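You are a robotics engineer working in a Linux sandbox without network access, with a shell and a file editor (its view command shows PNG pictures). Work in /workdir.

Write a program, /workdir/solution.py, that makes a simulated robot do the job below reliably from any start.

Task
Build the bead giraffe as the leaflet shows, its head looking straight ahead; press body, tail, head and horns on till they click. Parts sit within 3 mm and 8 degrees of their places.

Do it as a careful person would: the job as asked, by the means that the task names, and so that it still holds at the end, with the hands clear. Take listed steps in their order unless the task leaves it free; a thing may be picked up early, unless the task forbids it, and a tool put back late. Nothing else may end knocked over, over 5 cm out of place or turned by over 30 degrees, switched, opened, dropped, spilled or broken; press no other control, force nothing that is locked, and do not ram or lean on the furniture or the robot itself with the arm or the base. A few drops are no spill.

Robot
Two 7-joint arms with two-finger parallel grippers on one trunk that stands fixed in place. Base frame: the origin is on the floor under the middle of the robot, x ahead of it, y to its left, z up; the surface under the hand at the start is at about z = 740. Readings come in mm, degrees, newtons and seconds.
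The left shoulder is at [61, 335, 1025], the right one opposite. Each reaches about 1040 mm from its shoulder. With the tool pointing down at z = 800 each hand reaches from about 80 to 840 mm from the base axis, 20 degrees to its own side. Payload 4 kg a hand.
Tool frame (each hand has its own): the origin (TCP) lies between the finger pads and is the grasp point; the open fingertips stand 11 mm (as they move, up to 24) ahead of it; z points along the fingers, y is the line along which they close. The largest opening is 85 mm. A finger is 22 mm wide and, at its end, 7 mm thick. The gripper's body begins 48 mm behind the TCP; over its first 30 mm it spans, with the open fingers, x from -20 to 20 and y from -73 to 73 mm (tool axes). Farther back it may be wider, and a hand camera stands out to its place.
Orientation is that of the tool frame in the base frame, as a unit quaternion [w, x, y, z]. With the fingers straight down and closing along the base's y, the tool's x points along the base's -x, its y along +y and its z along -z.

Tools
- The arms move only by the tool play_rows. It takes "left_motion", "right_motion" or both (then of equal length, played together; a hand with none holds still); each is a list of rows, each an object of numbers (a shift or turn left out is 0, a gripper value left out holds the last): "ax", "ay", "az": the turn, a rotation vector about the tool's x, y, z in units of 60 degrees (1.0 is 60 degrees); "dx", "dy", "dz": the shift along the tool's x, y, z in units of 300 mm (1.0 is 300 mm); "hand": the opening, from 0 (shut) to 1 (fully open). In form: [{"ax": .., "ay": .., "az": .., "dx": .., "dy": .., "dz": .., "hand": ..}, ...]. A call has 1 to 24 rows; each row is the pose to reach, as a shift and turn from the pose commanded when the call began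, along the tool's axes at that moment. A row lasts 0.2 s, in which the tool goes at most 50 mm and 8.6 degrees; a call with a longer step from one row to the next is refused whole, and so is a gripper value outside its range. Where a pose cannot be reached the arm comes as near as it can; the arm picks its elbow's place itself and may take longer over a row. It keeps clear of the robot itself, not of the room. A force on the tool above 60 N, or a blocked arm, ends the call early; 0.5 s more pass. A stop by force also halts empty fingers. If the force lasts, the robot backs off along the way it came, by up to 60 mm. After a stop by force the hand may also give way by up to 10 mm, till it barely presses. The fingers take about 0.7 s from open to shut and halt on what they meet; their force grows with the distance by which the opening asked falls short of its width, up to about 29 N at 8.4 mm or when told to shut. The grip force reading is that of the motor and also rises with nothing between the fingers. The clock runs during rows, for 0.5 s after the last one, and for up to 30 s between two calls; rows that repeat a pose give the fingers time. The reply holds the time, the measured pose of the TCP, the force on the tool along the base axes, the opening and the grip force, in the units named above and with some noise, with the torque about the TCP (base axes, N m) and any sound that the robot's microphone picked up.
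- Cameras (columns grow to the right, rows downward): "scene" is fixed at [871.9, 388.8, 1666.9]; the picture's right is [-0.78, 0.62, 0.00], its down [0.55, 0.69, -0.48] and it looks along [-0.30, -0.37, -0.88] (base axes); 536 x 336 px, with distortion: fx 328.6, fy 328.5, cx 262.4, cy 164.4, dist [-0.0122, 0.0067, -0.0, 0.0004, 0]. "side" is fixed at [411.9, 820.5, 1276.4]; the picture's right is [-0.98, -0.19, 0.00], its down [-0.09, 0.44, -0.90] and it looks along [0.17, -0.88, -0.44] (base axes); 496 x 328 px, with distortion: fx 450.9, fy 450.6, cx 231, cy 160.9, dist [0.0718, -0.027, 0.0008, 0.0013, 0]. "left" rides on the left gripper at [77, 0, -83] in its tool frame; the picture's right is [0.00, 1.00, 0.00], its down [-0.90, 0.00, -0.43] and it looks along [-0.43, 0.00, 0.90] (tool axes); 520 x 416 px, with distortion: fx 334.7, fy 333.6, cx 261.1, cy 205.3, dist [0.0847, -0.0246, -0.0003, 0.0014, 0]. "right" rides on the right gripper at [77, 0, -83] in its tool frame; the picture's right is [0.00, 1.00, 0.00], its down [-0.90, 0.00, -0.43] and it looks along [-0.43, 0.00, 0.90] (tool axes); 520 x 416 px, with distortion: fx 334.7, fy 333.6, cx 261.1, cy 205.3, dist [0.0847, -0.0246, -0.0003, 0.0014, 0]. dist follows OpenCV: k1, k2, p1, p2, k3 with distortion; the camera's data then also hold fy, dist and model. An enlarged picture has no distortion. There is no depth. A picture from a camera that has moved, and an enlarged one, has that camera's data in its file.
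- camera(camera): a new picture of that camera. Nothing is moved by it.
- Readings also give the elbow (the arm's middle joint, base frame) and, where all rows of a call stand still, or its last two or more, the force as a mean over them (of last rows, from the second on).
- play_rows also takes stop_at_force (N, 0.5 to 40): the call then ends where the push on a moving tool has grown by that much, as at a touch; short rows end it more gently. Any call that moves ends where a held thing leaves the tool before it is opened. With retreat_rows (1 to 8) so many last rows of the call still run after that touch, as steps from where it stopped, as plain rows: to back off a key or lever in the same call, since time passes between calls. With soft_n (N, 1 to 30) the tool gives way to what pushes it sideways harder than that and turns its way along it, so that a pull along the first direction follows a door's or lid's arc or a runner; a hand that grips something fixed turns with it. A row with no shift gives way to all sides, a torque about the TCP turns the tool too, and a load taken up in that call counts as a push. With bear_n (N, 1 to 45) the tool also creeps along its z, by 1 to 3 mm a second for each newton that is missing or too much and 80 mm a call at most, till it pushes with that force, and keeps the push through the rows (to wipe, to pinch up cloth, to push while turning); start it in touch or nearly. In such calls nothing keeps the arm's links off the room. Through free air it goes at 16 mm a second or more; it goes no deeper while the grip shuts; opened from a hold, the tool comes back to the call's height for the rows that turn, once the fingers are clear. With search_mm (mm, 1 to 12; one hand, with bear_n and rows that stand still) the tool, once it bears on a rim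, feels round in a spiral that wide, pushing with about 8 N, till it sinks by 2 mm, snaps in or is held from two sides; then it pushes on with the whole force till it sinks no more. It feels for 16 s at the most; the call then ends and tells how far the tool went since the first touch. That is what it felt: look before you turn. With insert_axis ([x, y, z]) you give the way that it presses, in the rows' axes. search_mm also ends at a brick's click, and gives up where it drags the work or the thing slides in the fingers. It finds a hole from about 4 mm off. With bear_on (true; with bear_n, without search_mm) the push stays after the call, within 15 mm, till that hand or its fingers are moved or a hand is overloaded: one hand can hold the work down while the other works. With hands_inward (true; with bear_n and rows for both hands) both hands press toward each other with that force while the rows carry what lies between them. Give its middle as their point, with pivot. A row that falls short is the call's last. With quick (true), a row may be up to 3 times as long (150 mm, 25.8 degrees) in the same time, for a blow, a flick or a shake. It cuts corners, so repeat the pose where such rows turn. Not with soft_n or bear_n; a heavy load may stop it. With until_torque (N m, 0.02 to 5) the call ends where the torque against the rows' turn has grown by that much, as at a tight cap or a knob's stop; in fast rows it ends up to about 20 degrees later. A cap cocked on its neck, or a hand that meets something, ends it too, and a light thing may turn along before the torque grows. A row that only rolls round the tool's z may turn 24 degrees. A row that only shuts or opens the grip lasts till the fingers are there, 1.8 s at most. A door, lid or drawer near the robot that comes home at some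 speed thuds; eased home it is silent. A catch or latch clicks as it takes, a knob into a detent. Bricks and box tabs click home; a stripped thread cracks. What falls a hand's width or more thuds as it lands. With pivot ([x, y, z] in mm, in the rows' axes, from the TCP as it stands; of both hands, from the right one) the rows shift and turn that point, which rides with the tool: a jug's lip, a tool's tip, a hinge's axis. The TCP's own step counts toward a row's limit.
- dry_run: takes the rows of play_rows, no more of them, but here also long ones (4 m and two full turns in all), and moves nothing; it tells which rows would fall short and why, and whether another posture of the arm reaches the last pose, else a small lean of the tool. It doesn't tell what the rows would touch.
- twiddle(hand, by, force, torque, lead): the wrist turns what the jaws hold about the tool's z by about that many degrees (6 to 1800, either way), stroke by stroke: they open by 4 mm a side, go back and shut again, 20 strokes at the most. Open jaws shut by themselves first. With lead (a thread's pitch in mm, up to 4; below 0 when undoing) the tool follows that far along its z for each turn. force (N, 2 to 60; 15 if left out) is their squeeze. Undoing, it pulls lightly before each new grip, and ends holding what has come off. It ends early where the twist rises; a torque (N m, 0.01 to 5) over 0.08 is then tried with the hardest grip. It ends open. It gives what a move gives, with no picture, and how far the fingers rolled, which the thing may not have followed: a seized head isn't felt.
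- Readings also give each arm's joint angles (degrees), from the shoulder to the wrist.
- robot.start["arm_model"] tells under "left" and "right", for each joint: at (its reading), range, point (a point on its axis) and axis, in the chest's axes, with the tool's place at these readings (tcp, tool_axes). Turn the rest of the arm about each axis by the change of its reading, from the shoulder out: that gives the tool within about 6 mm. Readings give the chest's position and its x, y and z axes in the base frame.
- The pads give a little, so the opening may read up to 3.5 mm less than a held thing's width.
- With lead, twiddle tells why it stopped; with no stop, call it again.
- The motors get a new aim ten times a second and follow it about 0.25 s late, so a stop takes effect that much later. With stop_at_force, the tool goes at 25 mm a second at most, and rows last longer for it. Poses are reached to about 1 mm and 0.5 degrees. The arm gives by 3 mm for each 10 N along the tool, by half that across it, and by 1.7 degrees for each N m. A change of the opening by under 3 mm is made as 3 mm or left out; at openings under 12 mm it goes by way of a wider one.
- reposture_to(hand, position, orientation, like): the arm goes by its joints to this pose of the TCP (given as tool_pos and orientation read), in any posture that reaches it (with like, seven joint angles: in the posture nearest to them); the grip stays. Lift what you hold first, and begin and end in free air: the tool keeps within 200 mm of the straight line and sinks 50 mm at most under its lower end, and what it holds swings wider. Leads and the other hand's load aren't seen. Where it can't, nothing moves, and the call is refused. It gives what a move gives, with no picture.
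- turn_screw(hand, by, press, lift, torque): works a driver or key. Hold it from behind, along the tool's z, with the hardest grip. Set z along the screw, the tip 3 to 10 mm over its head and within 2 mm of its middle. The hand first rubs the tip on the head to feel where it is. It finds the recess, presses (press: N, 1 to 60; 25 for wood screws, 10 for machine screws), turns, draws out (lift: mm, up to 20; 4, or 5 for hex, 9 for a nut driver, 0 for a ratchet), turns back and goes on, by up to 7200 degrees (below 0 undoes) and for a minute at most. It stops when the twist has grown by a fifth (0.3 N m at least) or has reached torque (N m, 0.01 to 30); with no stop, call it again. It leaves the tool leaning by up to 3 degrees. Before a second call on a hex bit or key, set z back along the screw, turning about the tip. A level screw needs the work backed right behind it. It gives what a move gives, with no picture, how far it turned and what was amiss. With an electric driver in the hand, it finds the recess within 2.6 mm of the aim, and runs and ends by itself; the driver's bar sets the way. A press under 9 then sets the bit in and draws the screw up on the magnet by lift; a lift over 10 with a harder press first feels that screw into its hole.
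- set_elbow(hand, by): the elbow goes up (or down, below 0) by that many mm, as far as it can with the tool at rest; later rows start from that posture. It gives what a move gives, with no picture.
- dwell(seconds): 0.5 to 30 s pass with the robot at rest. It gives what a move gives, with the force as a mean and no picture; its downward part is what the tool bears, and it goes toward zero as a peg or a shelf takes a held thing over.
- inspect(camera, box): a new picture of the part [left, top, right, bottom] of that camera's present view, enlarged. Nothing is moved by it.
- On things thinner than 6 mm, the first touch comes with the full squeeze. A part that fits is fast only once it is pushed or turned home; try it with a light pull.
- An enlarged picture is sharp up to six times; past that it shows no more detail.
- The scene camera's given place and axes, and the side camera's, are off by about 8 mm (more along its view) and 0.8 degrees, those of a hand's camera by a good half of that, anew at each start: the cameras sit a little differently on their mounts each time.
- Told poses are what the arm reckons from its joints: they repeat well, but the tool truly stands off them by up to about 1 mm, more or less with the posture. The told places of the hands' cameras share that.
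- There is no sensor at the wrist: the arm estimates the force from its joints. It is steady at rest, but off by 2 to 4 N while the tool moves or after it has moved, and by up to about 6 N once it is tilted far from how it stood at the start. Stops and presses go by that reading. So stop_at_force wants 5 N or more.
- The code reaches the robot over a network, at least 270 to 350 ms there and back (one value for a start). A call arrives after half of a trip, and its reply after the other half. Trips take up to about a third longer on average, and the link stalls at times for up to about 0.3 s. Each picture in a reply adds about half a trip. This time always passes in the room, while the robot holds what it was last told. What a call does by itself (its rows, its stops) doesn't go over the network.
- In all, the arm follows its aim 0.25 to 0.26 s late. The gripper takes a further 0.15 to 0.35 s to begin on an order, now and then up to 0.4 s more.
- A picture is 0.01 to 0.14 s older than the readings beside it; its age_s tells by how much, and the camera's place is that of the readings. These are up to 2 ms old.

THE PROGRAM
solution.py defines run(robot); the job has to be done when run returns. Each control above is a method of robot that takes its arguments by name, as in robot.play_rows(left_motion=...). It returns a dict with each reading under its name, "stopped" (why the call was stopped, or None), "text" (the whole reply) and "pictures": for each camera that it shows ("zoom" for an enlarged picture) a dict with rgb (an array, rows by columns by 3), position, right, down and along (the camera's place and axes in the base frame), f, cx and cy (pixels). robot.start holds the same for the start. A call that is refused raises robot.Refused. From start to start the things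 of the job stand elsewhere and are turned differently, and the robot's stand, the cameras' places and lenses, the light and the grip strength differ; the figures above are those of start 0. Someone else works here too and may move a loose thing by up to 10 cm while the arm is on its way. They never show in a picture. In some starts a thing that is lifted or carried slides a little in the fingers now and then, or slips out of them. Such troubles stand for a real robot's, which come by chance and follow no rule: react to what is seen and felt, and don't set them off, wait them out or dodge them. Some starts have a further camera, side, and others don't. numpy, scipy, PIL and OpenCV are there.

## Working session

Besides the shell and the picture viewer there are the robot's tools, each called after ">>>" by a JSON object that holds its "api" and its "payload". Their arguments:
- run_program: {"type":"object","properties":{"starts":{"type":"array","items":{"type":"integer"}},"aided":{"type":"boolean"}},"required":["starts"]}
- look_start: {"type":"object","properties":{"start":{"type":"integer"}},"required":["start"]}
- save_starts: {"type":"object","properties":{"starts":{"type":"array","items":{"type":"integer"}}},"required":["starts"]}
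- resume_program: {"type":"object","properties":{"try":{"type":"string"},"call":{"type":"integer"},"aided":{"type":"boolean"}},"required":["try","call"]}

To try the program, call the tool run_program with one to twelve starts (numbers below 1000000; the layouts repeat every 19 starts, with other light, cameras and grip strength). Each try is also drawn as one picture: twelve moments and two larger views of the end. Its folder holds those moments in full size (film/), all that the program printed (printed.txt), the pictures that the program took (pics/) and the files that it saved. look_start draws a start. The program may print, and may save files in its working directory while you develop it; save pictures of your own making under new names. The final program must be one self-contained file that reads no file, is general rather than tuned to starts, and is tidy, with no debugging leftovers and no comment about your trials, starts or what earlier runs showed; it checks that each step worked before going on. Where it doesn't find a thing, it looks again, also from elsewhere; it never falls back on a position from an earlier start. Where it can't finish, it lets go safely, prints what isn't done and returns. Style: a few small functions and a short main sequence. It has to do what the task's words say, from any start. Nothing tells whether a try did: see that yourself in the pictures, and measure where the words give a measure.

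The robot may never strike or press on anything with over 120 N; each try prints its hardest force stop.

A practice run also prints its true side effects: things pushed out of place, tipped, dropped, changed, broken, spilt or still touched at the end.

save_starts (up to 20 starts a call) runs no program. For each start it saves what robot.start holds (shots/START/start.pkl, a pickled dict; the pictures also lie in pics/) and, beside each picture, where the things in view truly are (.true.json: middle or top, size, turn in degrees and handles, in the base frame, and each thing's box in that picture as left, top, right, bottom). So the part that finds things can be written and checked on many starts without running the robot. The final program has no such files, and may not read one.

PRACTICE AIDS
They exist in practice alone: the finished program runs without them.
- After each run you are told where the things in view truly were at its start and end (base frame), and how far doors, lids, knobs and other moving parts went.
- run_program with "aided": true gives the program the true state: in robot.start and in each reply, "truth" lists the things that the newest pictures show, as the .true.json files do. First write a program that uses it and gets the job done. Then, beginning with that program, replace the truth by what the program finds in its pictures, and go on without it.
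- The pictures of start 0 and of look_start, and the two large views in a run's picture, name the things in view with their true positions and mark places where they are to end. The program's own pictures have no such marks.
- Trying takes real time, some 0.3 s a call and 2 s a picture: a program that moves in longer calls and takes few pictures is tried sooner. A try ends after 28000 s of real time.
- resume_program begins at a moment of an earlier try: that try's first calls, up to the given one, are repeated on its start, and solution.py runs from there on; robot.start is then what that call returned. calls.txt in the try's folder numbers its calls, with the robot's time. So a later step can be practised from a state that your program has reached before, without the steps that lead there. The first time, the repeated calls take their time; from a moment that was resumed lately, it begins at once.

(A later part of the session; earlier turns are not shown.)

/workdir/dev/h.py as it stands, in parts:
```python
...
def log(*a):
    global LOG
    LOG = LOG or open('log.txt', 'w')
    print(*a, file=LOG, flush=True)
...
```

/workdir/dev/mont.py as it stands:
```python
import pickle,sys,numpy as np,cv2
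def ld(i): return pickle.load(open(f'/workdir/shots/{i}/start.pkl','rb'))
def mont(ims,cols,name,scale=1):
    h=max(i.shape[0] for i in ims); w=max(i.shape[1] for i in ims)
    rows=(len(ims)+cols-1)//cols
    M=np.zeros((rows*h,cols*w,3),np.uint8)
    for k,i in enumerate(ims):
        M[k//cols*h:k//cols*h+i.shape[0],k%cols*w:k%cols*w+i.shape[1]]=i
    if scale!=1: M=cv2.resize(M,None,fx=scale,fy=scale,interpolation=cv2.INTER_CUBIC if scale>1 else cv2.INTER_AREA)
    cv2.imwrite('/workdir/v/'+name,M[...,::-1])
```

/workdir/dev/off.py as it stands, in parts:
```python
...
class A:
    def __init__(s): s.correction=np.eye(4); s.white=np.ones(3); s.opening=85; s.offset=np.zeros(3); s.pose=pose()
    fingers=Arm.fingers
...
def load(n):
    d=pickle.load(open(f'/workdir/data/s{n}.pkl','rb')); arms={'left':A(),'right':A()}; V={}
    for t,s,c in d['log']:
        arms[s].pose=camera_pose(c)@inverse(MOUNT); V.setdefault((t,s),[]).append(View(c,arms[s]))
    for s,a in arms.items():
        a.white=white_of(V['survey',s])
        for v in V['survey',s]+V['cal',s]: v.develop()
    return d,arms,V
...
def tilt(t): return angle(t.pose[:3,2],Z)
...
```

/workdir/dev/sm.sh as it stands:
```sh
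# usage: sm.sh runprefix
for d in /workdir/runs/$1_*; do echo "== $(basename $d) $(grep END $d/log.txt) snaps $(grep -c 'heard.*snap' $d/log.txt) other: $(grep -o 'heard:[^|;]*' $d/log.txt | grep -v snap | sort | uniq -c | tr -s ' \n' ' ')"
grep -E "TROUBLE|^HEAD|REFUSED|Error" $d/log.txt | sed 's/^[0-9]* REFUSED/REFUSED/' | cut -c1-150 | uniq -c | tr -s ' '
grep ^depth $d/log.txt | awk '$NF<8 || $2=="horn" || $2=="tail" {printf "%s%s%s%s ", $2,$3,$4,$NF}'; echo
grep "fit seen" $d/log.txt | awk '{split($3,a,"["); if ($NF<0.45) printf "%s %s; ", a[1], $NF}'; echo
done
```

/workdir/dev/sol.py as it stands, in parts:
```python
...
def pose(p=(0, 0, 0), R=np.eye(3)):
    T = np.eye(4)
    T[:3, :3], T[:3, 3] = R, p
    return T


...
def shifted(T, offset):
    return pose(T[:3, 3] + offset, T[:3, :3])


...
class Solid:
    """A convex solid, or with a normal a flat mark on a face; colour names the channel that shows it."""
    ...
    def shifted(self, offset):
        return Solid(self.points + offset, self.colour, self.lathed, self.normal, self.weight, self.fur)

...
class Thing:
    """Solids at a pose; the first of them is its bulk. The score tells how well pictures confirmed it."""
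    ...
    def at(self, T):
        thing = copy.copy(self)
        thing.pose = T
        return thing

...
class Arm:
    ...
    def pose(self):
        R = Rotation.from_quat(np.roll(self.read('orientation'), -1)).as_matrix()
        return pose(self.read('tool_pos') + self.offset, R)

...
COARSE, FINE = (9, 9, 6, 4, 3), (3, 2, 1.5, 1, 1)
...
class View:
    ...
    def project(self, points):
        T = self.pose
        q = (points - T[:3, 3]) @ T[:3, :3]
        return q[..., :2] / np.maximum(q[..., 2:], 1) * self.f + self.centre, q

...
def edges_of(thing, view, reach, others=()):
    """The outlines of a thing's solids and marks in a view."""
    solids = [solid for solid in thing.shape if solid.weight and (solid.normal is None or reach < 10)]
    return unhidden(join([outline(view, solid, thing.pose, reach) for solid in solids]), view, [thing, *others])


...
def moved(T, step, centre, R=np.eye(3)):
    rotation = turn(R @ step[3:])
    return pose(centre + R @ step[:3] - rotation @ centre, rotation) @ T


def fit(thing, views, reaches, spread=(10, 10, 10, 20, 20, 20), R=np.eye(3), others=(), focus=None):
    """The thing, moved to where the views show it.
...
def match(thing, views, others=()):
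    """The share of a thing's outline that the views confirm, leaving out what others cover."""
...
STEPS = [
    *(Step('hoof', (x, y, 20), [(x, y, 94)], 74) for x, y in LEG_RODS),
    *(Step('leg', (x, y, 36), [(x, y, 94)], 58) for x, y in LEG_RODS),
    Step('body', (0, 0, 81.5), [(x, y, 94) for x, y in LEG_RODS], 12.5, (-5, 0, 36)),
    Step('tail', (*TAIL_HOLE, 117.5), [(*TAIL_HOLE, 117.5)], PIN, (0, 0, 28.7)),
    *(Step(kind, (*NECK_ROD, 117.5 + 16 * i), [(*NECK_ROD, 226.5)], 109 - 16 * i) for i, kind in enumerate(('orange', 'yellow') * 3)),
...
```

>>> {"api": "run_program", "payload": {"starts": [19,21,24,27,28,29], "aided": true}}

```text
start 19: the program ran to its end; ended at 1409 s after 754 calls; force stops 0; side effects: none; picture: runs/028_start19/film.png
truly, at the start (base frame, mm): giraffe base middle [535.0, -45.0, 793.0], turned -90.0 degrees; hoof bead middle [395.0, 123.0, 748.0], turned 171.0 degrees; leg bead middle [627.0, 2.0, 768.0], turned 114.0 degrees; hoof bead middle [495.0, -144.0, 754.0], turned -121.0 degrees; leg bead middle [641.0, 53.0, 768.0], turned -108.0 degrees; hoof bead middle [292.0, 116.0, 748.0], turned 31.0 degrees; leg bead middle [609.0, 158.0, 768.0], turned 62.0 degrees; hoof bead middle [561.0, 106.0, 754.0], turned 99.0 degrees; leg bead middle [646.0, 171.0, 768.0], turned 0.0 degrees; neck bead middle [379.0, -2.0, 748.0], turned 77.0 degrees; neck bead middle [384.0, -176.0, 748.0], turned 68.0 degrees; neck bead middle [450.0, 21.0, 751.0], turned -37.0 degrees; neck bead middle [446.0, -127.0, 748.0], turned 168.0 degrees; neck bead middle [598.0, -168.0, 754.0], turned 118.0 degrees; neck bead middle [691.0, -263.0, 754.0], turned 69.0 degrees; giraffe body middle [713.0, 21.0, 773.0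], turned -166.0 degrees
truly, at the end (base frame, mm): giraffe base middle [533.0, -46.0, 793.0], turned -90.0 degrees; hoof bead middle [547.0, -13.0, 774.0], turned 148.0 degrees; leg bead middle [552.0, -79.0, 804.0], turned 82.0 degrees; hoof bead middle [551.0, -78.0, 774.0], turned -30.0 degrees; leg bead middle [514.0, -78.0, 804.0], turned -42.0 degrees; hoof bead middle [519.0, -12.0, 774.0], turned 96.0 degrees; leg bead middle [547.0, -13.0, 804.0], turned 38.0 degrees; hoof bead middle [514.0, -79.0, 774.0], turned 79.0 degrees; leg bead middle [519.0, -13.0, 804.0], turned -43.0 degrees; neck bead middle [532.0, -79.0, 904.0], turned 63.0 degrees; neck bead middle [533.0, -78.0, 920.0], turned 23.0 degrees; neck bead middle [532.0, -79.0, 936.0], turned 55.0 degrees; neck bead middle [533.0, -78.0, 888.0], turned -10.0 degrees; neck bead middle [533.0, -78.0, 872.0], turned -72.0 degrees; neck bead middle [533.0, -79.0, 952.0], turned 156.0 degrees; giraffe body middle [533.0, -46.0, 900.0], turned -90.0 degrees
The giraffe is built.

start 21: the program ran to its end; ended at 2229 s after 1244 calls; force stops 0; side effects: none; picture: runs/028_start21/film.png
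truly, at the start (base frame, mm): giraffe base middle [585.0, -45.0, 793.0], turned -90.0 degrees; hoof bead middle [349.0, 41.0, 748.0], turned 152.0 degrees; leg bead middle [675.0, 150.0, 768.0], turned 167.0 degrees; hoof bead middle [497.0, 25.0, 748.0], turned -62.0 degrees; leg bead middle [837.0, 100.0, 761.0], turned -159.0 degrees; hoof bead middle [609.0, 140.0, 754.0], turned -148.0 degrees; leg bead middle [769.0, 158.0, 768.0], turned 150.0 degrees; hoof bead middle [400.0, -5.0, 748.0], turned 79.0 degrees; leg bead middle [666.0, 90.0, 768.0], turned 93.0 degrees; neck bead middle [569.0, -179.0, 754.0], turned 32.0 degrees; neck bead middle [501.0, -291.0, 751.0], turned -69.0 degrees; neck bead middle [500.0, -41.0, 751.0], turned -63.0 degrees; neck bead middle [529.0, 68.0, 754.0], turned 10.0 degrees; neck bead middle [666.0, -216.0, 754.0], turned 170.0 degrees; neck bead middle [826.0, -172.0, 751.0], turned 83.0 degrees; giraffe body middle [744.0, 16.0, 773.0], turned -150.0 degrees
truly, at the end (base frame, mm): giraffe base middle [584.0, -40.0, 793.0], turned -90.0 degrees; hoof bead middle [569.0, -7.0, 774.0], turned -180.0 degrees; leg bead middle [565.0, -73.0, 804.0], turned 173.0 degrees; hoof bead middle [603.0, -73.0, 774.0], turned -135.0 degrees; leg bead middle [569.0, -8.0, 804.0], turned -43.0 degrees; hoof bead middle [565.0, -73.0, 774.0], turned 153.0 degrees; leg bead middle [597.0, -7.0, 804.0], turned 67.0 degrees; hoof bead middle [597.0, -7.0, 774.0], turned 132.0 degrees; leg bead middle [603.0, -73.0, 804.0], turned -56.0 degrees; neck bead middle [584.0, -73.0, 872.0], turned 115.0 degrees; neck bead middle [584.0, -73.0, 920.0], turned -20.0 degrees; neck bead middle [584.0, -73.0, 936.0], turned -161.0 degrees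; neck bead middle [584.0, -73.0, 888.0], turned 124.0 degrees; neck bead middle [584.0, -73.0, 904.0], turned 79.0 degrees; neck bead middle [584.0, -73.0, 952.0], turned -62.0 degrees; giraffe body middle [584.0, -40.0, 900.0], turned -90.0 degrees
Not done: the head came off again; Not done: not put on: head, horn, horn

start 24: the program ran to its end; ended at 1751 s after 926 calls; force stops 0; side effects: none; picture: runs/028_start24/film.png
truly, at the start (base frame, mm): giraffe base middle [414.0, 73.0, 790.0], turned 90.0 degrees; hoof bead middle [523.0, 45.0, 754.0], turned 22.0 degrees; leg bead middle [742.0, -122.0, 768.0], turned -98.0 degrees; hoof bead middle [447.0, -117.0, 748.0], turned 147.0 degrees; leg bead middle [733.0, 42.0, 768.0], turned -11.0 degrees; hoof bead middle [491.0, -218.0, 754.0], turned -108.0 degrees; leg bead middle [715.0, 77.0, 768.0], turned -167.0 degrees; hoof bead middle [500.0, 2.0, 754.0], turned -40.0 degrees; leg bead middle [751.0, 128.0, 768.0], turned -40.0 degrees; neck bead middle [536.0, -179.0, 754.0], turned 53.0 degrees; neck bead middle [416.0, -69.0, 748.0], turned -102.0 degrees; neck bead middle [574.0, 22.0, 754.0], turned -46.0 degrees; neck bead middle [474.0, -64.0, 754.0], turned -30.0 degrees; neck bead middle [669.0, -179.0, 754.0], turned -132.0 degrees; neck bead middle [751.0, -246.0, 754.0], turned -145.0 degrees; giraffe body middle [634.0, -68.0, 773.0], turned -25.0 degrees
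truly, at the end (base frame, mm): giraffe base middle [360.0, 121.0, 787.0], turned 89.0 degrees; hoof bead middle [342.0, 154.0, 768.0], turned 44.0 degrees; leg bead middle [373.0, 88.0, 798.0], turned 123.0 degrees; hoof bead middle [346.0, 88.0, 768.0], turned -14.0 degrees; leg bead middle [380.0, 154.0, 798.0], turned -112.0 degrees; hoof bead middle [373.0, 88.0, 768.0], turned -145.0 degrees; leg bead middle [342.0, 154.0, 798.0], turned 143.0 degrees; hoof bead middle [380.0, 154.0, 768.0], turned -34.0 degrees; leg bead middle [345.0, 89.0, 798.0], turned -99.0 degrees; neck bead middle [361.0, 154.0, 898.0], turned -132.0 degrees; neck bead middle [361.0, 154.0, 882.0], turned -123.0 degrees; neck bead middle [360.0, 154.0, 866.0], turned -66.0 degrees; neck bead middle [360.0, 154.0, 914.0], turned -144.0 degrees; neck bead middle [361.0, 154.0, 930.0], turned 37.0 degrees; neck bead middle [360.0, 154.0, 946.0], turned 104.0 degrees; giraffe body middle [360.0, 121.0, 894.0], turned 89.0 degrees
The giraffe is built.

start 27: the program ran to its end; ended at 2376 s after 1321 calls; force stops 0; side effects: none; picture: runs/028_start27/film.png
truly, at the start (base frame, mm): giraffe base middle [585.0, -95.0, 793.0], turned -90.0 degrees; hoof bead middle [574.0, -190.0, 754.0], turned 178.0 degrees; leg bead middle [672.0, 75.0, 768.0], turned -1.0 degrees; hoof bead middle [358.0, 51.0, 748.0], turned -137.0 degrees; leg bead middle [682.0, -74.0, 768.0], turned -89.0 degrees; hoof bead middle [494.0, 85.0, 750.0], turned 82.0 degrees; leg bead middle [834.0, 44.0, 761.0], turned -58.0 degrees; hoof bead middle [618.0, 131.0, 754.0], turned -69.0 degrees; leg bead middle [808.0, -143.0, 768.0], turned -110.0 degrees; neck bead middle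 [457.0, -109.0, 748.0], turned 162.0 degrees; neck bead middle [503.0, -303.0, 751.0], turned -13.0 degrees; neck bead middle [447.0, -61.0, 748.0], turned -53.0 degrees; neck bead middle [396.0, -191.0, 748.0], turned 146.0 degrees; neck bead middle [634.0, 2.0, 754.0], turned 88.0 degrees; neck bead middle [650.0, -270.0, 754.0], turned -177.0 degrees; giraffe body middle [752.0, -20.0, 773.0], turned -158.0 degrees
truly, at the end (base frame, mm): giraffe base middle [587.0, -95.0, 793.0], turned -89.0 degrees; hoof bead middle [606.0, -128.0, 774.0], turned -7.0 degrees; leg bead middle [569.0, -128.0, 804.0], turned -102.0 degrees; hoof bead middle [569.0, -128.0, 774.0], turned -105.0 degrees; leg bead middle [606.0, -127.0, 804.0], turned -156.0 degrees; hoof bead middle [600.0, -62.0, 774.0], turned -96.0 degrees; leg bead middle [572.0, -62.0, 804.0], turned -54.0 degrees; hoof bead middle [572.0, -62.0, 774.0], turned -11.0 degrees; leg bead middle [600.0, -62.0, 804.0], turned 157.0 degrees; neck bead middle [587.0, -128.0, 904.0], turned -160.0 degrees; neck bead middle [588.0, -128.0, 952.0], turned 37.0 degrees; neck bead middle [587.0, -128.0, 936.0], turned -155.0 degrees; neck bead middle [587.0, -128.0, 920.0], turned -66.0 degrees; neck bead middle [587.0, -128.0, 872.0], turned -120.0 degrees; neck bead middle [587.0, -128.0, 888.0], turned 128.0 degrees; giraffe body middle [587.0, -95.0, 900.0], turned -89.0 degrees
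Not done: no horn is in sight; Not done: not put on: horn

start 28: the program ran to its end; ended at 1518 s after 808 calls; force stops 0; side effects: none; picture: runs/028_start28/film.png
truly, at the start (base frame, mm): giraffe base middle [535.0, 105.0, 793.0], turned -90.0 degrees; hoof bead middle [446.0, 348.0, 748.0], turned 9.0 degrees; leg bead middle [751.0, 284.0, 768.0], turned -10.0 degrees; hoof bead middle [371.0, 100.0, 748.0], turned 11.0 degrees; leg bead middle [615.0, 86.0, 768.0], turned 152.0 degrees; hoof bead middle [341.0, 289.0, 748.0], turned 62.0 degrees; leg bead middle [604.0, 293.0, 768.0], turned -165.0 degrees; hoof bead middle [427.0, 121.0, 748.0], turned -119.0 degrees; leg bead middle [655.0, 220.0, 768.0], turned -63.0 degrees; neck bead middle [538.0, 209.0, 754.0], turned 53.0 degrees; neck bead middle [447.0, -103.0, 748.0], turned 167.0 degrees; neck bead middle [418.0, 2.0, 748.0], turned -29.0 degrees; neck bead middle [362.0, -78.0, 748.0], turned -164.0 degrees; neck bead middle [750.0, 198.0, 754.0], turned -98.0 degrees; neck bead middle [587.0, 228.0, 754.0], turned 131.0 degrees; giraffe body middle [704.0, 114.0, 773.0], turned 89.0 degrees
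truly, at the end (base frame, mm): giraffe base middle [533.0, 104.0, 793.0], turned -90.0 degrees; hoof bead middle [547.0, 137.0, 774.0], turned -15.0 degrees; leg bead middle [519.0, 137.0, 804.0], turned 85.0 degrees; hoof bead middle [514.0, 71.0, 774.0], turned 74.0 degrees; leg bead middle [552.0, 71.0, 804.0], turned 174.0 degrees; hoof bead middle [519.0, 137.0, 774.0], turned -146.0 degrees; leg bead middle [546.0, 137.0, 804.0], turned -111.0 degrees; hoof bead middle [552.0, 71.0, 774.0], turned -80.0 degrees; leg bead middle [514.0, 71.0, 804.0], turned -87.0 degrees; neck bead middle [532.0, 71.0, 872.0], turned -118.0 degrees; neck bead middle [533.0, 71.0, 920.0], turned -113.0 degrees; neck bead middle [533.0, 71.0, 904.0], turned -149.0 degrees; neck bead middle [533.0, 71.0, 952.0], turned 68.0 degrees; neck bead middle [533.0, 70.0, 936.0], turned -82.0 degrees; neck bead middle [533.0, 71.0, 888.0], turned -146.0 degrees; giraffe body middle [533.0, 104.0, 900.0], turned -90.0 degrees
The giraffe is built.

start 29: the program ran to its end; ended at 1701 s after 876 calls; force stops 0; side effects: none; picture: runs/028_start29/film.png
truly, at the start (base frame, mm): giraffe base middle [616.0, 46.0, 793.0], turned 21.0 degrees; hoof bead middle [592.0, 290.0, 754.0], turned 22.0 degrees; leg bead middle [750.0, 10.0, 768.0], turned -154.0 degrees; hoof bead middle [611.0, 202.0, 754.0], turned -86.0 degrees; leg bead middle [687.0, 213.0, 768.0], turned 84.0 degrees; hoof bead middle [491.0, 122.0, 748.0], turned 2.0 degrees; leg bead middle [858.0, 216.0, 768.0], turned -175.0 degrees; hoof bead middle [509.0, 292.0, 748.0], turned -170.0 degrees; leg bead middle [770.0, 266.0, 768.0], turned 112.0 degrees; neck bead middle [504.0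, -48.0, 748.0], turned -94.0 degrees; neck bead middle [492.0, -171.0, 748.0], turned 144.0 degrees; neck bead middle [489.0, 18.0, 748.0], turned 13.0 degrees; neck bead middle [656.0, -138.0, 754.0], turned -90.0 degrees; neck bead middle [867.0, 159.0, 751.0], turned -82.0 degrees; neck bead middle [687.0, -87.0, 754.0], turned -58.0 degrees; giraffe body middle [791.0, 124.0, 773.0], turned 78.0 degrees
truly, at the end (base frame, mm): giraffe base middle [617.0, 48.0, 793.0], turned 21.0 degrees; hoof bead middle [581.0, 49.0, 774.0], turned 56.0 degrees; leg bead middle [641.0, 78.0, 804.0], turned 96.0 degrees; hoof bead middle [655.0, 42.0, 774.0], turned -47.0 degrees; leg bead middle [655.0, 43.0, 804.0], turned 32.0 degrees; hoof bead middle [642.0, 78.0, 774.0], turned 106.0 degrees; leg bead middle [591.0, 23.0, 804.0], turned 102.0 degrees; hoof bead middle [591.0, 23.0, 774.0], turned 135.0 degrees; leg bead middle [582.0, 50.0, 804.0], turned 4.0 degrees; neck bead middle [648.0, 61.0, 904.0], turned 92.0 degrees; neck bead middle [648.0, 61.0, 952.0], turned 51.0 degrees; neck bead middle [648.0, 61.0, 872.0], turned -136.0 degrees; neck bead middle [648.0, 60.0, 920.0], turned -175.0 degrees; neck bead middle [648.0, 60.0, 936.0], turned 89.0 degrees; neck bead middle [648.0, 61.0, 888.0], turned -150.0 degrees; giraffe body middle [617.0, 48.0, 900.0], turned 21.0 degrees
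The giraffe is built.
```

```bash
cd /workdir; bash dev/sm.sh 028
```

```text
== 028_start19 END real 1333 cpu 76 MB 251 snaps 5 other: 
 1 HEAD 3 0.63 0.54 [ 0.1 -0.5 0.7] 0.4
tail(0,0)7.5 horn(0,0)7.4 horn(0,0)8.3 

== 028_start21 END real 2258 cpu 200 MB 274 snaps 2 other:  2 heard: thud 
 1 TROUBLE the head came off again
 3 TROUBLE the giraffe is not where it was
 1 TROUBLE the right arm was stopped: stopped in row 5 (right hand): the held thing left the tool; the commanded pose is now the measured one
 1 TROUBLE the head came off again
body(0,0)7.8 tail(0,0)-0.7 tail(0,0)7.9 
yellow 0.44; head 0.06; head 0.00; head 0.00; head 0.03; head 0.06; head 0.01; head 0.00; head 0.03; 
== 028_start24 END real 1594 cpu 86 MB 248 snaps 5 other: 
 1 TROUBLE the giraffe is not where it was
 1 TROUBLE the horn is not where it was
 1 REFUSED reposture_to orbit>use>park it found no way there; nothing moved
 1 HEAD 3 0.62 0.54 [-0. -1.1 0.1] -0.6
body(0,0)7.6 tail(0,0)7.7 horn(0,0)7.3 horn(0,0)-2.1 horn(0,0)7.9 
yellow 0.39; 
== 028_start27 END real 2283 cpu 227 MB 253 snaps 4 other:  1 heard: thud 
 1 TROUBLE the hoof slipped
 2 TROUBLE the body slipped
 1 TROUBLE the horn slipped
 5 TROUBLE no horn is in sight
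leg(0,0)-3.7 body(0,0)7.6 tail(0,0)0.4 tail(0,0)-0.1 tail(0.8,0)0.8 tail(-0.8,0)7.8 horn(0,0)7.2 

== 028_start28 END real 1477 cpu 78 MB 251 snaps 5 other: 
 1 TROUBLE the body is not where it was
 1 HEAD 3 0.65 0.48 [-0.2 -0.8 1.2] -0.4
body(0,0)7.3 tail(0,0)7.8 horn(0,0)7.8 horn(0,0)-5.5 horn(0,0)-2.6 horn(0.8,0)-0.1 horn(-0.8,0)0.4 horn(0,0.9)0.5 horn(0,-0.9)8.1 

== 028_start29 END real 1646 cpu 86 MB 250 snaps 5 other: 
 1 TROUBLE the head slipped
 1 HEAD 3 0.67 0.53 [-0.5 -0.1 0.8] 1.1
body(0,0)7.6 tail(0,0)2.1 tail(0,0)7.7 horn(0,0)8.1 horn(0,0)0.9 horn(0,0)8.1 
```

```bash
cd /workdir && cat > dev/ld.py <<'EOF'
import sys,glob,re
import numpy as np
R={}
for f in sorted(glob.glob(f'/workdir/runs/{sys.argv[1]}*/log.txt')):
    name=f.split('/')[-2][9:]; last=None; first=True
    for l in open(f):
        if 'mount>pick>grip' in l: first=True
        if l.startswith('LOAD'): last=l.strip()
        if last and (l.startswith('depth') or 'TROUBLE' in l):
            v=[float(x) for x in re.findall(r'-?\d+\.\d*',last)]; kind=last.split()[1]
            d=float(l.split()[-1]) if l.startswith('depth') else -99
            odd=d<5.5 or np.linalg.norm(v[:2])>1.2 or np.linalg.norm(v[3:6])>3 or (len(v)>7 and (np.linalg.norm(v[7:10])>2.2 or min(v[13],180-v[13])>2))
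            if odd: print(name,re.sub(r'\s+',' ',last[5:]),'->',d)
            elif len(v)>7: R.setdefault(kind,[]).append(v[7:13])
            last=None
for k,v in R.items(): print(k,len(v),np.mean(v,0).round(2),np.std(v,0).round(2))
EOF
python3 dev/ld.py 028
```

```text
19 tail 416 mouth [-0.6 0.5 0.1] turn [-0.4 3.8 -0. ] m 0.69 -> 7.5
19 yellow 606 mouth [ 1.7 0.1 -0. ] turn [-0. 0.9 -0. ] m 0.78 true-before [ 1.6 0.4 -0.1] after [-0.2 0.3 -0.1] tilt 0 est 1.0 -> 10.8
19 head 634 mouth [ 1.5 -0.1 0. ] turn [ 0. 0.7 -0. ] m 0.73 -> 11.7
21 tail 451 mouth [-0. -1.3 -0. ] turn [-0. -0. 0.] m 0.73 -> -0.7
21 tail 462 mouth [ 1. 0.7 -0. ] turn [-0.1 0.4 -0. ] m 0.70 -> 7.9
21 orange 502 mouth [1.4 0.4 0. ] turn [-0. 0.6 0. ] m 0.74 true-before [ 1.4 0.3 -0.6] after [-0. -0.2 -0.6] tilt 0 est 0.6 -> 10.7
24 hoof 171 mouth [ 0.6 -0. -0. ] turn [-0. 0. -0.] m 0.79 true-before [-0.8 -0.5 0.6] after [-1.4 -0.4 0.6] tilt 0 est 0.2 -> -99
24 hoof 333 mouth [ 1.6 -0.2 0. ] turn [ 0. 0.6 -0. ] m 0.74 true-before [ 0.9 -0.1 0.4] after [-0.8 0.1 0.4] tilt 0 est 0.3 -> 10.8
24 yellow 634 mouth [1.4 0. 0. ] turn [-0. 0.6 0. ] m 0.77 true-before [0.5 0.3 0.2] after [-0.9 0.2 0.2] tilt 1 est 0.6 -> 11.0
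24 orange 660 mouth [ 1. 0.7 -0. ] turn [-0.1 0.5 0. ] m 0.68 true-before [0.6 0.3 0.4] after [-0.5 -0.4 0.4] tilt 0 est 0.5 -> 10.5
24 yellow 686 mouth [ 2.6 -0.4 -0. ] turn [0. 1.4 0. ] m 0.87 true-before [ 2.3 -0.1 -0.2] after [-0.5 0.2 -0.2] tilt 0 est 1.6 -> 11.4
24 orange 712 mouth [ 1.4 0.8 -0. ] turn [-0.1 0.7 0. ] m 0.72 true-before [ 0.8 0.6 -0.2] after [-0.7 -0.3 -0.2] tilt 0 est 0.6 -> 10.8
24 horn 877 mouth [-0.5 0.5 -0. ] turn [ 0. -0. -0.] m 0.55 -> -2.1
24 horn 888 mouth [ 1.4 -0.1 0. ] turn [ 0. 0.6 -0. ] m 0.51 -> 7.9
27 leg 365 mouth [ 1.4 -0.1 0. ] turn [-0.1 -1.7 0.1] m 0.73 true-before [ 1.1 0.6 -0.5] after [ 0.4 0.6 -0.5] tilt 0 est 1.6 -> 11.5
27 leg 396 mouth [ 0.6 0.2 -0. ] turn [-0. 0.2 -0. ] m 0.58 true-before [ 3.7 0.2 -4.4] after [ 3.1 -0.1 -4.4] tilt 0 est 0.2 -> -3.7
27 leg 407 mouth [ 0.7 -0.2 0. ] turn [-0. 0.4 -0. ] m 0.51 true-before [ 3.2 -0. -0.2] after [ 2.3 0.1 -0.2] tilt 0 est 0.5 -> 10.9
27 tail 591 mouth [-0.5 0.4 0. ] turn [-0. -0. -0.] m 0.72 -> 0.4
27 tail 602 mouth [-0.2 -0. -0. ] turn [-0.1 -0. 0. ] m 0.73 -> -0.1
27 tail 613 mouth [0.1 0.3 0. ] turn [-0. 0.1 0. ] m 0.70 -> 0.8
27 yellow 813 mouth [2.9 0. 0. ] turn [-0. 1.6 0. ] m 0.75 true-before [1.1 0.2 1.7] after [-2.1 0.2 1.7] tilt 0 est 1.7 -> 10.7
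28 leg 302 mouth [1.6 0.5 0. ] turn [-0.5 -1.5 -0.2] m 0.63 true-before [ 1.3 -0.3 0.7] after [ 0.3 -1. 0.7] tilt 0 est 1.5 -> 11.5
28 leg 328 mouth [-1.8 0.6 -0. ] turn [-0. -0.7 0. ] m 0.73 true-before [-1.4 -0.2 -0.1] after [ 0.7 -0.8 -0.1] tilt 0 est 0.9 -> 11.3
28 body 391 mouth [0.7 0. 0. ] turn [-0.1 1.8 0.1] m 0.45 true-before [ 7.2 -0.1 -2.8] after [ 4.2 -0.2 -2.8] tilt 4 est 1.5 -> 7.3
28 yellow 504 mouth [1.1 0.9 0. ] turn [-0.1 0.2 0. ] m 0.70 true-before [ 1.3 0.9 -0.3] after [ 0.2 -0.1 -0.3] tilt 1 est 0.2 -> 10.5
28 orange 533 mouth [ 0.8 0.9 -0. ] turn [-0. -0.1 0. ] m 0.71 true-before [0.6 0.3 0.2] after [-0.1 -0.6 0.2] tilt 0 est 0.1 -> 10.5
28 horn 716 mouth [-3. -1.2 0.2] turn [-2.1 7.2 -0.4] m 0.28 -> -5.5
28 horn 727 mouth [-10. 0.1 2.7] turn [-0.4 26.9 1.3] m 0.69 -> -2.6
28 horn 738 mouth [0.6 0.1 0. ] turn [-0. 0.6 0. ] m 0.73 -> -0.1
28 horn 749 mouth [ 0.2 -0.1 -0. ] turn [0. 0.1 0. ] m 0.71 -> 0.4
28 horn 760 mouth [-0. -0.1 -0. ] turn [-0. 0.1 0. ] m 0.72 -> 0.5
29 tail 455 mouth [-0.1 -0.3 -0. ] turn [-0. 0. 0.] m 0.78 -> 2.1
29 tail 466 mouth [ 1.3 -0.2 -0. ] turn [-0. 0.8 0. ] m 0.80 -> 7.7
29 yellow 537 mouth [-1.7 -0.1 0. ] turn [-0.1 4.9 -0. ] m 0.82 true-before [-0.7 0.4 -0.4] after [ 0.3 0.5 -0.4] tilt 1 est 5.1 -> 10.1
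29 horn 770 mouth [ 0.3 -0.2 0.1] turn [-0.4 4.2 0.1] m 0.81 -> 8.1
29 horn 826 mouth [ 1.3 -0.4 0. ] turn [-0.6 -0.5 -0.1] m 0.79 -> 0.9
29 horn 837 mouth [ 1.3 0. -0. ] turn [0.1 0.7 0. ] m 0.82 -> 8.1
hoof 23 [-0.65  0.07  0.22 -0.76  0.11  0.22] [0.66 0.4  0.46 0.55 0.29 0.46]
leg 20 [-0.34  0.37  0.03 -0.58  0.36  0.03] [0.66 0.51 0.37 0.44 0.35 0.37]
body 5 [ 0.24 -0.02 -0.38  0.38  0.16 -0.38] [1.02 0.27 0.35 0.89 0.22 0.35]
orange 14 [-0.78  0.01  0.04 -0.75 -0.05  0.04] [0.78 0.41 0.42 0.45 0.3  0.42]
yellow 12 [-0.79  0.2  -0.13 -0.82 -0.04 -0.13] [0.69 0.42 0.54 0.43 0.33 0.54]
```

```bash
cd /workdir && cat dev/lg.sh; cat dev/m.py | head -30; r=runs; python3 dev/m.py a.png 3 1 0 $r/028_start27/ov/0396.jpg $r/028_start27/ov/0407.jpg $r/028_start28/ov/0391.jpg $r/028_start28/ov/0716.jpg $r/028_start28/ov/0727.jpg $r/028_start24/ov/0877.jpg; grep -n -B3 -A28 "^396 " $r/028_start27/log.txt | cut -c1-170 | head -50; grep plan_mount $r/028_start27/log.txt | grep leg
```

```text
# usage: lg.sh rundir [extra pattern]
grep -E "plan_|stopped|CHECK|NOT|heard|Error|rouble|TROUBLE|CLOSER|END|^touch|^depth|REFUSED|^HEAD|reposture${2:+|$2}" /workdir/runs/$1/log.txt | sed 's/the commanded pose now.*//; s/the force on the tool changed.*//' | cut -c1-190
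import sys,glob; sys.path.insert(0,'/workdir/dev')
from mont import *
# usage: m.py out cols gain flip files...
out,cols,gain,flip=sys.argv[1],int(sys.argv[2]),float(sys.argv[3]),int(sys.argv[4])
ims=[]
for f in sys.argv[5:]:
    im=cv2.imread(f)[...,::-1]
    if flip: im=im[::-1,::-1]
    im=np.clip(im*gain,0,255).astype(np.uint8).copy()
    cv2.putText(im,f.split('/')[-1][:-4],(3,14),0,.5,(0,255,255),1); ims.append(im)
mont(ims,cols,out)
409-392 t735 engage>approach>travel r 20 [614.  -62.6 910.4] F [-0.1  0.5 -0.1] o 16.8 
410-393 t737 engage>approach>travel r 6 [595.1 -54.8 919.8] F [-1.6  0.2 -1.1] o 16.8 
411-395 t739 line_up>visit>travel r 7 [684.7 -54.9 934.8] F [-0.7  0.4 -0.7] o 16.8 
412:396 inspect sight_load>zoom>zoom 
413-  fit sight_load leg[689.9 -60.8 912.4] y-45.3 t0.2 s0.65 moved [ 0.7 -0.3 -0. ] [ 0.2  0.2 -0. ] match 0.58
414-  fit sight_load leg[687.1 -58.9 912.4] y-45.0 t11.7 s0.65 moved [-2.1  1.5  0. ] [-5.8 -9.9  0.5] match 0.48
415-  fit sight_load leg[686.8 -58.8 912.4] y-45.0 t11.7 s0.65 moved [-0.3  0.1  0. ] [-0.  0.  0.] match 0.47
416-LOAD leg 396 mouth [ 0.6  0.2 -0. ] turn [-0.   0.2 -0. ] m 0.58 true-before [ 3.7  0.2 -4.4] after [ 3.1 -0.1 -4.4] tilt 0 est 0.2
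417-398 t742 line_up>visit>travel r 7 [594.1 -53.8 907. ] F [-1.2  0.3 -0.3] o 16.8 
418-399 inspect sight_giraffe>zoom>zoom 
419-  fit sight_giraffe base[586.1 -94.  756. ] y-89.8 t0.0 s0.00 moved [ 0.9 -0.9 -0. ] [-0.   0.   0.3] match 0.60
420-400 inspect sight_giraffe>zoom>zoom 
421-  fit sight_giraffe base[586.  -93.9 756. ] y-89.8 t0.0 s0.00 moved [-0.1  0.2 -0. ] [-0. -0. -0.] match 0.79
422-401 t745 mount>engage>glide r 2 [594.8 -55.  904.4] F [-1.3  0.3  0. ] o 16.8 
423-402 t747 mount>engage>glide r 6 [595.  -54.8 891.7] F [-1.5  0.  -0.8] o 16.8 
424-403 t750 mount>engage>feel r 21 [595.1 -54.9 888.6] F [-1.8  0.1 -0.7] o 16.8 stopped in row 10 (right hand): the force on the tool changed by as much as was asked; t
425-depth leg (0, 0) -3.7 -3.7
426-404 t752 mount>engage>glide r 6 [594.4 -55.3 904.9] F [-0.3 -0.1  0. ] o 16.8 
427-406 t754 line_up>visit>travel r 7 [684.6 -55.  934.2] F [-1.6  0.8 -0.3] o 16.8 
428-407 inspect sight_load>zoom>zoom 
429-  fit sight_load leg[690.3 -61.4 908.2] y-45.0 t0.5 s0.65 moved [ 0.5 -0.7 -0. ] [ 0.2  0.3 -0. ] match 0.51
430-  fit sight_load leg[691.8 -64.  908.2] y-45.1 t4.2 s0.65 moved [ 2.  -3.2  0. ] [ 0.4 -4.4  0. ] match 0.56
431-  fit sight_load leg[691.6 -63.9 908.2] y-45.1 t4.2 s0.65 moved [-0.2  0.1  0. ] [-0.   0.1 -0. ] match 0.55
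432-LOAD leg 407 mouth [ 0.7 -0.2  0. ] turn [-0.   0.4 -0. ] m 0.51 true-before [ 3.2 -0.  -0.2] after [ 2.3  0.1 -0.2] tilt 0 est 0.5
433-409 t758 line_up>visit>travel r 7 [594.7 -54.9 910.7] F [-0.6  0.6 -1.2] o 16.8 
434-410 inspect sight_giraffe>zoom>zoom 
435-  fit sight_giraffe base[585.9 -94.  756. ] y-89.8 t0.0 s0.00 moved [-0.1 -0.1 -0. ] [-0.  0. -0.] match 0.60
436-411 inspect sight_giraffe>zoom>zoom 
437-  fit sight_giraffe base[585.7 -93.9 756. ] y-89.9 t0.0 s0.00 moved [-0.2  0.1 -0. ] [-0. -0. -0.] match 0.78
438-412 t760 mount>engage>glide r 2 [594.3 -54.3 909. ] F [-0.4  0.8 -1.3] o 16.8 
439-413 t762 mount>engage>glide r 6 [594.2 -54.  895.5] F [-1.   0.8 -0.2] o 16.8 
440-414 t768 mount>engage>feel r 22 [593.8 -54.  877.5] F [-1.7  1.1  0.5] o 16.8 
  plan_mount cpu0 r c0.0 w18 tip[ 0.  0. 22.] lean0/0 b31 leg[681.7 -74.  768.5] y-36.7 t0.0 s0.71
  plan_mount cpu0 l c0.0 w18 tip[ 1.4  0.  22.1] lean10/10 b39 leg[671.6  74.9 768.5] y-11.8 t0.0 s0.73
  plan_mount cpu0 r c0.1 w18 tip[ 2.7  0.  22.5] lean20/20 b48 leg[ 808.3 -144.   772.5] y4.7 t0.0 s0.65
  plan_mount cpu0 l c0.0 w18 tip[ 0.  0. 22.] lean0/0 b31 leg[560.  161.3 768.5] y90.0 t0.0 s0.71
```

View /workdir/v/a.png

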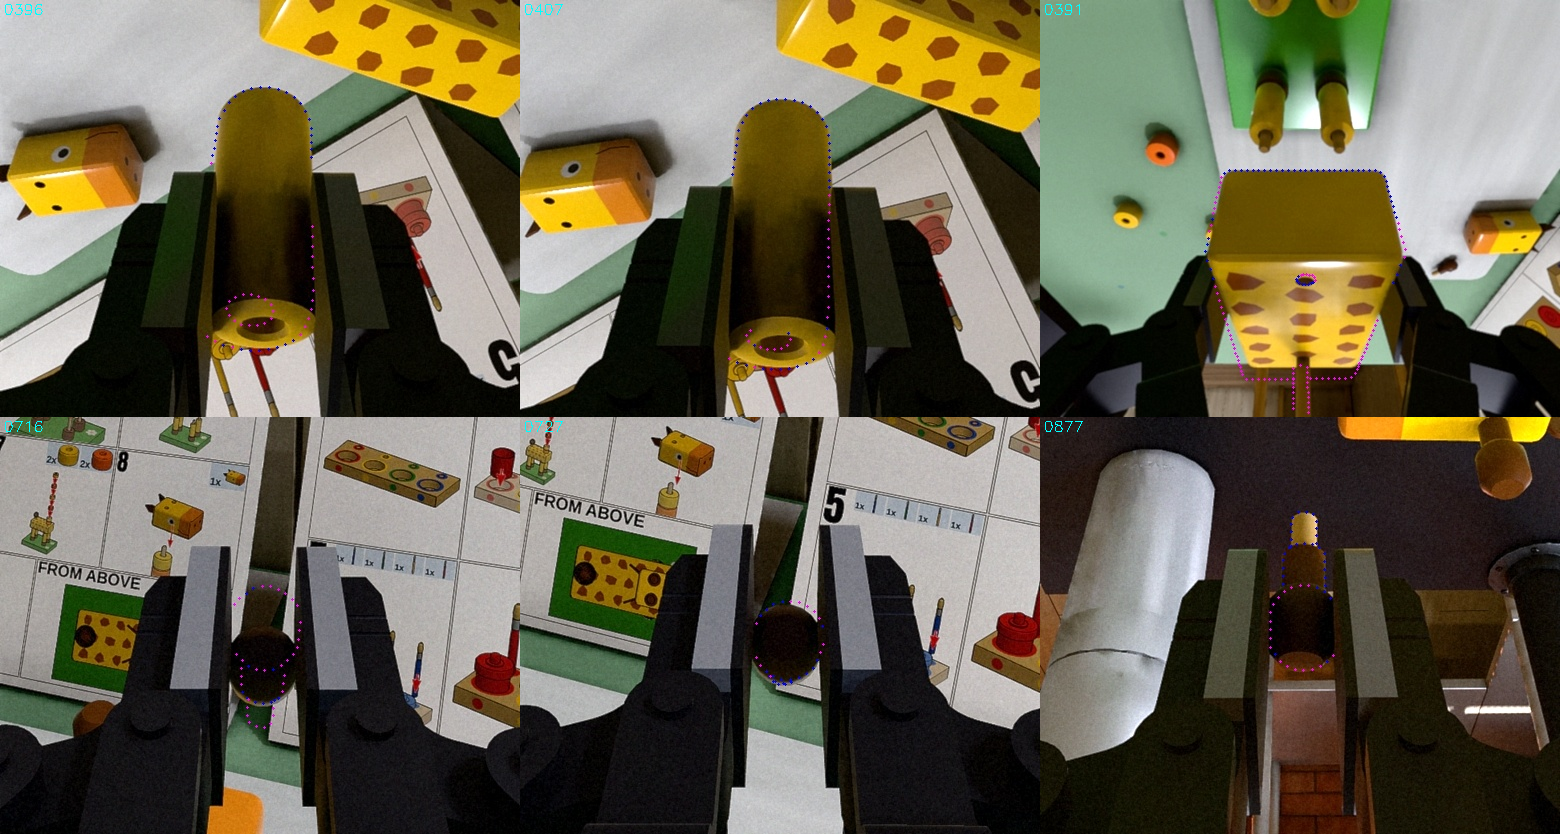

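```bash
cd /workdir && cat > dev/dl.py <<'EOF'
from off import *
import glob
def unpack(d):
    t = Thing(d[0], d[1], d[3] and [Solid(*s) for s in d[3]]); t.score = d[2]; return t
class DA(A):
    held=Arm.held
    def zoom(s,*a): return s.view
def dump(path):
    d=pickle.load(open(path,'rb')); a=DA(); a.correction,a.white,a.offset,a.opening,a.pose=d['correction'],d['white'],d['offset'],d['opening'],d['H']
    T=d['told']; a.view=View(dict(rgb=d['rgb'],position=T[:3,3],right=T[:3,0],down=T[:3,1],along=T[:3,2],f=d['f'],cx=d['centre'][0],cy=d['centre'][1]),a)
    a.load=unpack(d['before']); a.source=pose(); w=type('W',(),{})(); w.giraffe=unpack(d['giraffe'])
    return d,a,w,STEPS[d['step']]
def big(view,things,k=1.5,gain=1.8):
    im=cv2.resize(np.clip(255*(view.rgb*gain/view.arm.white/255)**.7,0,255).astype(np.uint8),None,fx=k,fy=k)
    for t,c in zip(things,[(255,0,255),(0,0,255),(0,255,255)]):
        E=edges_of(t,view,1.5)
        for p,w in zip((view.project(E.place)[0]+.5)*k-.5,E.weight):
            if w>0: cv2.circle(im,(int(round(p[0])),int(round(p[1]))),1,c,-1)
    return im
EOF
cd dev && cat > o17.py <<'EOF'
from dl import *
ims=[]
for f in ['27/dump/0396','27/dump/0407']:
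    d,a,w,step=dump(f'/workdir/runs/028_start{f}.pkl'); h=a.held(a.pose); print(d['truth'],tilt(h))
    t=h.at(shifted(h.pose,d['truth'][0])); ims.append(big(a.view,[t])); print(match(t,[a.view]))
    ax=np.c_[np.cross(a.pose[:3,1],Z),a.pose[:3,1],Z]
    for r in (0,3,6,9):
      g=fit(t.at(moved(t.pose,np.r_[0,0,0,0,r,0],t.centre,ax)),[a.view],FINE,(2,2,.02,.1,.1,.1),ax,[a.view.fingers]); print(r,(g.centre-t.centre)@ax,match(g,[a.view]))
mont(ims,2,'a.png')
EOF
python3 o17.py
```

```text
(array([ 2.75, -2.55, -4.43]), 0, 156.0) 0.31243549960256345
0.770719729607581
0 [ 1.12  0.15 -0.  ] 0.8075317972430771
3 [ 1.51  0.13 -0.  ] 0.7366907090232877
6 [ 2.43  0.16 -0.  ] 0.712642917662776
9 [3.09 0.13 0.  ] 0.6915965678059024
(array([ 2.2 , -2.26, -0.18]), 0, 157.0) 0.1712763578263162
0.7287605089509551
0 [ 1.   -0.09 -0.  ] 0.7823904142368673
3 [ 1.79 -0.09  0.  ] 0.7239387346198389
6 [ 2.56 -0.06  0.  ] 0.7171026146507087
9 [ 3.13 -0.07  0.  ] 0.6893381186732025
```

View /workdir/v/a.png

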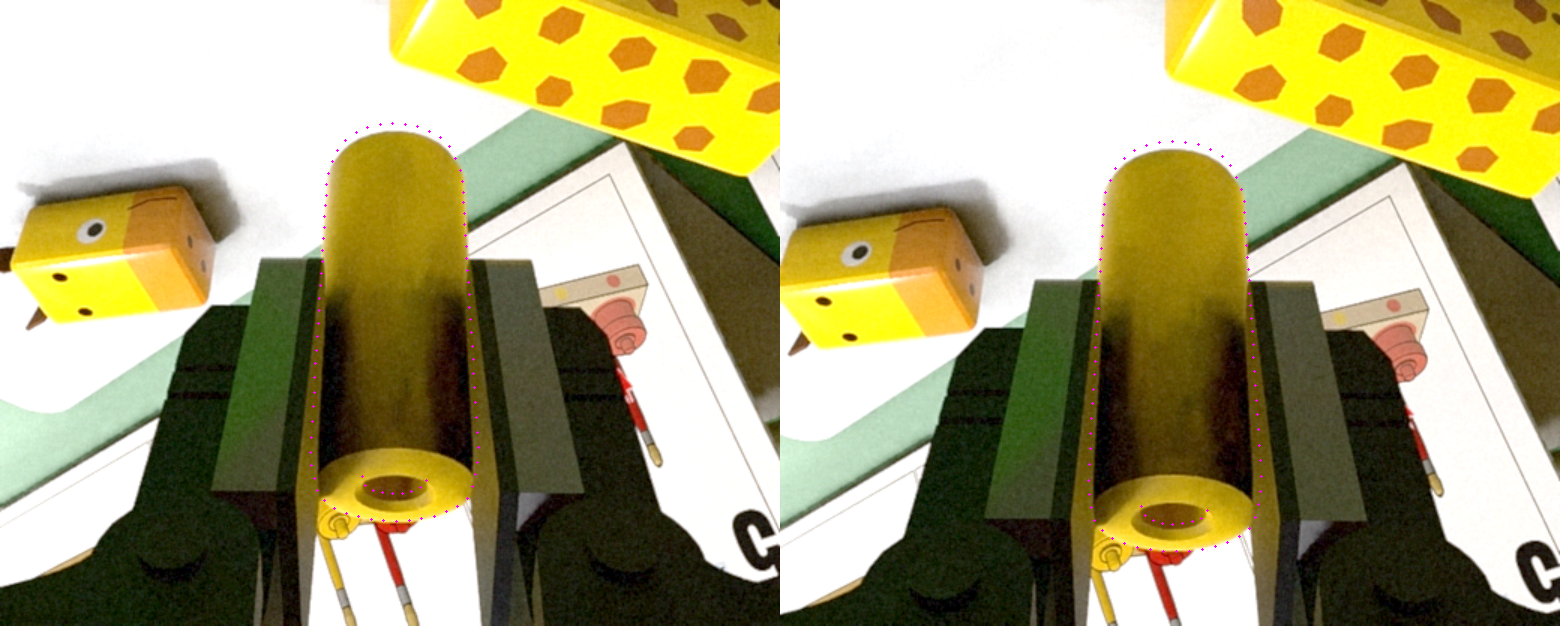

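```bash
cd /workdir && bash dev/lg.sh 028_start21 "LOAD head" | tail -62 | cut -c1-170
```

```text
458 t862 mount>engage>feel r 19 [573.9   2.9 909.8] F [ 0.2 -0.1 -0.2] o 20.5 stopped in row 13 (right hand): 
depth tail (0, 0) -0.7 -0.7
depth tail (0, 0) 7.9 7.9
482 t908 build>press>feel r 20 [582.8  -1.8 918.4] F [-0.4 -1.2  1.4] o 0.0 stopped in row 20 (right hand): 
touch [0.6 0.6 2.3]
485 t912 build>press>push r 3 [582.2  -2.1 917. ] F [-2.1 -1.8 11.3] o 0.0 heard: snap
touch [0.  0.3 0.9] [-2.1 -1.8 11.3]
CHECKPOINT 487 10 tail
  plan_mount cpu0 r c0.1 w24 tip[0.  0.  3.5] lean0/0 b35 orange[ 568.1 -179.1  754. ] y-1.4 t0.0 s0.77
depth orange (0, 0) 10.7 10.7
CHECKPOINT 514 11 orange
  plan_mount cpu0 r c0.1 w24 tip[0.  0.  3.5] lean0/0 b35 yellow[528.3  67.8 754. ] y-4.6 t0.0 s0.77
depth yellow (0, 0) 11.0 11.0
CHECKPOINT 542 12 yellow
  plan_mount cpu0 r c0.1 w24 tip[0.  0.  3.5] lean0/0 b35 orange[ 665.3 -216.1  754. ] y3.6 t0.0 s0.75
depth orange (0, 0) 10.9 10.9
CHECKPOINT 568 13 orange
  plan_shift cpu0 r c0.4 w24 tip[-0.8  0.   3.6] lean11/10 b25 yellow[ 499.8 -291.2  751.6] y3.2 t20.5 s0.83
584 t1120 shift>set_down>feel r 14 [ 478.  -297.7  769.1] F [-2.8 -0.2  0.1] o 22.3 stopped in row 13 (right hand): 
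  plan_mount cpu0 r c0.1 w24 tip[0.  0.  3.5] lean0/0 b35 yellow[ 479.5 -299.6  748. ] y120.0 t0.0 s0.83
depth yellow (0, 0) 10.6 10.6
CHECKPOINT 613 14 yellow
  plan_shift cpu1 r c0.8 w24 tip[-0.8  0.   3.6] lean14/10 b25 orange[499.8 -41.4 752.1] y-1.0 t23.6 s0.77
  plan_mount cpu0 r c0.1 w24 tip[0.  0.  3.5] lean0/0 b35 orange[380.3  80.  748. ] y-15.2 t0.0 s0.77
depth orange (0, 0) 10.7 10.7
CHECKPOINT 654 15 orange
  plan_shift cpu5 r c1.2 w24 tip[4.2 0.  9.5] lean20/20 b145 yellow[ 825.3 -171.6  751.8] y-97.7 t90.0 s0.75
  plan_shift cpu2 r c2.2 w24 tip[-3.9  0.  10.7] lean30/60 b21 yellow[ 560.  -400.4  751.8] y90.2 t90.0 s0.75
  plan_mount cpu0 r c0.1 w24 tip[0.  0.  3.5] lean0/0 b35 yellow[ 560.2 -399.4  748. ] y-105.0 t0.0 s0.75
depth yellow (0, 0) 11.3 11.3
CHECKPOINT 713 16 yellow
  plan_mount cpu0 r c0.0 w35 tip[-4.  0.  7.] lean0/0 b33 head[ 732.7 -242.2  760. ] y116.0 t0.0 s0.56
LOAD head 728 mouth [-0.6 -0.  -0. ] turn [-0.  -0.7  0. ] m 0.68
735 t1423 mount>engage>feel r 18 [ 583.8  -84.4 1002.7] F [-1.6  0.3 -0.6] o 36.0 stopped in row 13 (right hand): 
depth head (0, 0) -0.3 14.5
745 t1438 mount>let_go>grip r 3 [583.7 -84.6 988. ] F [-1.2  0.7 -0.9] o 46.5 heard: thud
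touch [-0.1 -0.1 -4. ]
touch [-0.1 -0.1 -4. ] [-0.8  1.1 -0.4]
CHECKPOINT 844 looked
TROUBLE the head came off again
848 reposture_to persist>recover>park 
  plan_mount cpu0 r c0.1 w35 tip[-6.7 -0.   7.5] lean20/20 b52 head[ 306.3 -260.6  754. ] y36.6 t0.0 s0.67
LOAD head 862 mouth [ 0.5 -0.2  0. ] turn [0.  1.1 0.1] m 0.66
869 t1641 mount>engage>feel r 18 [ 583.2  -90.2 1001. ] F [-1.7  0.1 -0.3] o 36.0 stopped in row 14 (right hand): 
depth head (0, 0) 0.3 16.8
TROUBLE the giraffe is not where it was
CHECKPOINT 963 looked
TROUBLE the giraffe is not where it was
971 reposture_to survey>use>park 
1012 reposture_to survey>use>park 
CHECKPOINT 1049 looked
TROUBLE the giraffe is not where it was
1130 t2042 survey>visit>travel r 8 [ 678.8 -200.9  999.5] F [-2.1 -0.3 -3.6] o 0.0 heard: thud|stopped in row 5 (right hand): the held thing left the tool; the commanded 
TROUBLE the right arm was stopped: stopped in row 5 (right hand): the held thing left the tool; the commanded pose is now the measured one
CLOSER [ 678.8 -200.3  999.5] 260 out ['block[ 619.3 -300.2  754. ] y0.0 t0.0 s0.67'] in ['block[ 619.4 -300.2  754. ] y-0.1 t0.0 s0.60']
touch [-0.5  0.2 -3.8]
touch [-0.5  0.2 -3.8] [-0.9 -0.3  0.1]
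1165 reposture_to survey>use>park 
CHECKPOINT 1241 looked
TROUBLE the head came off again
CHECKPOINT 1241 16 head
END real 2258 cpu 200 MB 274
```

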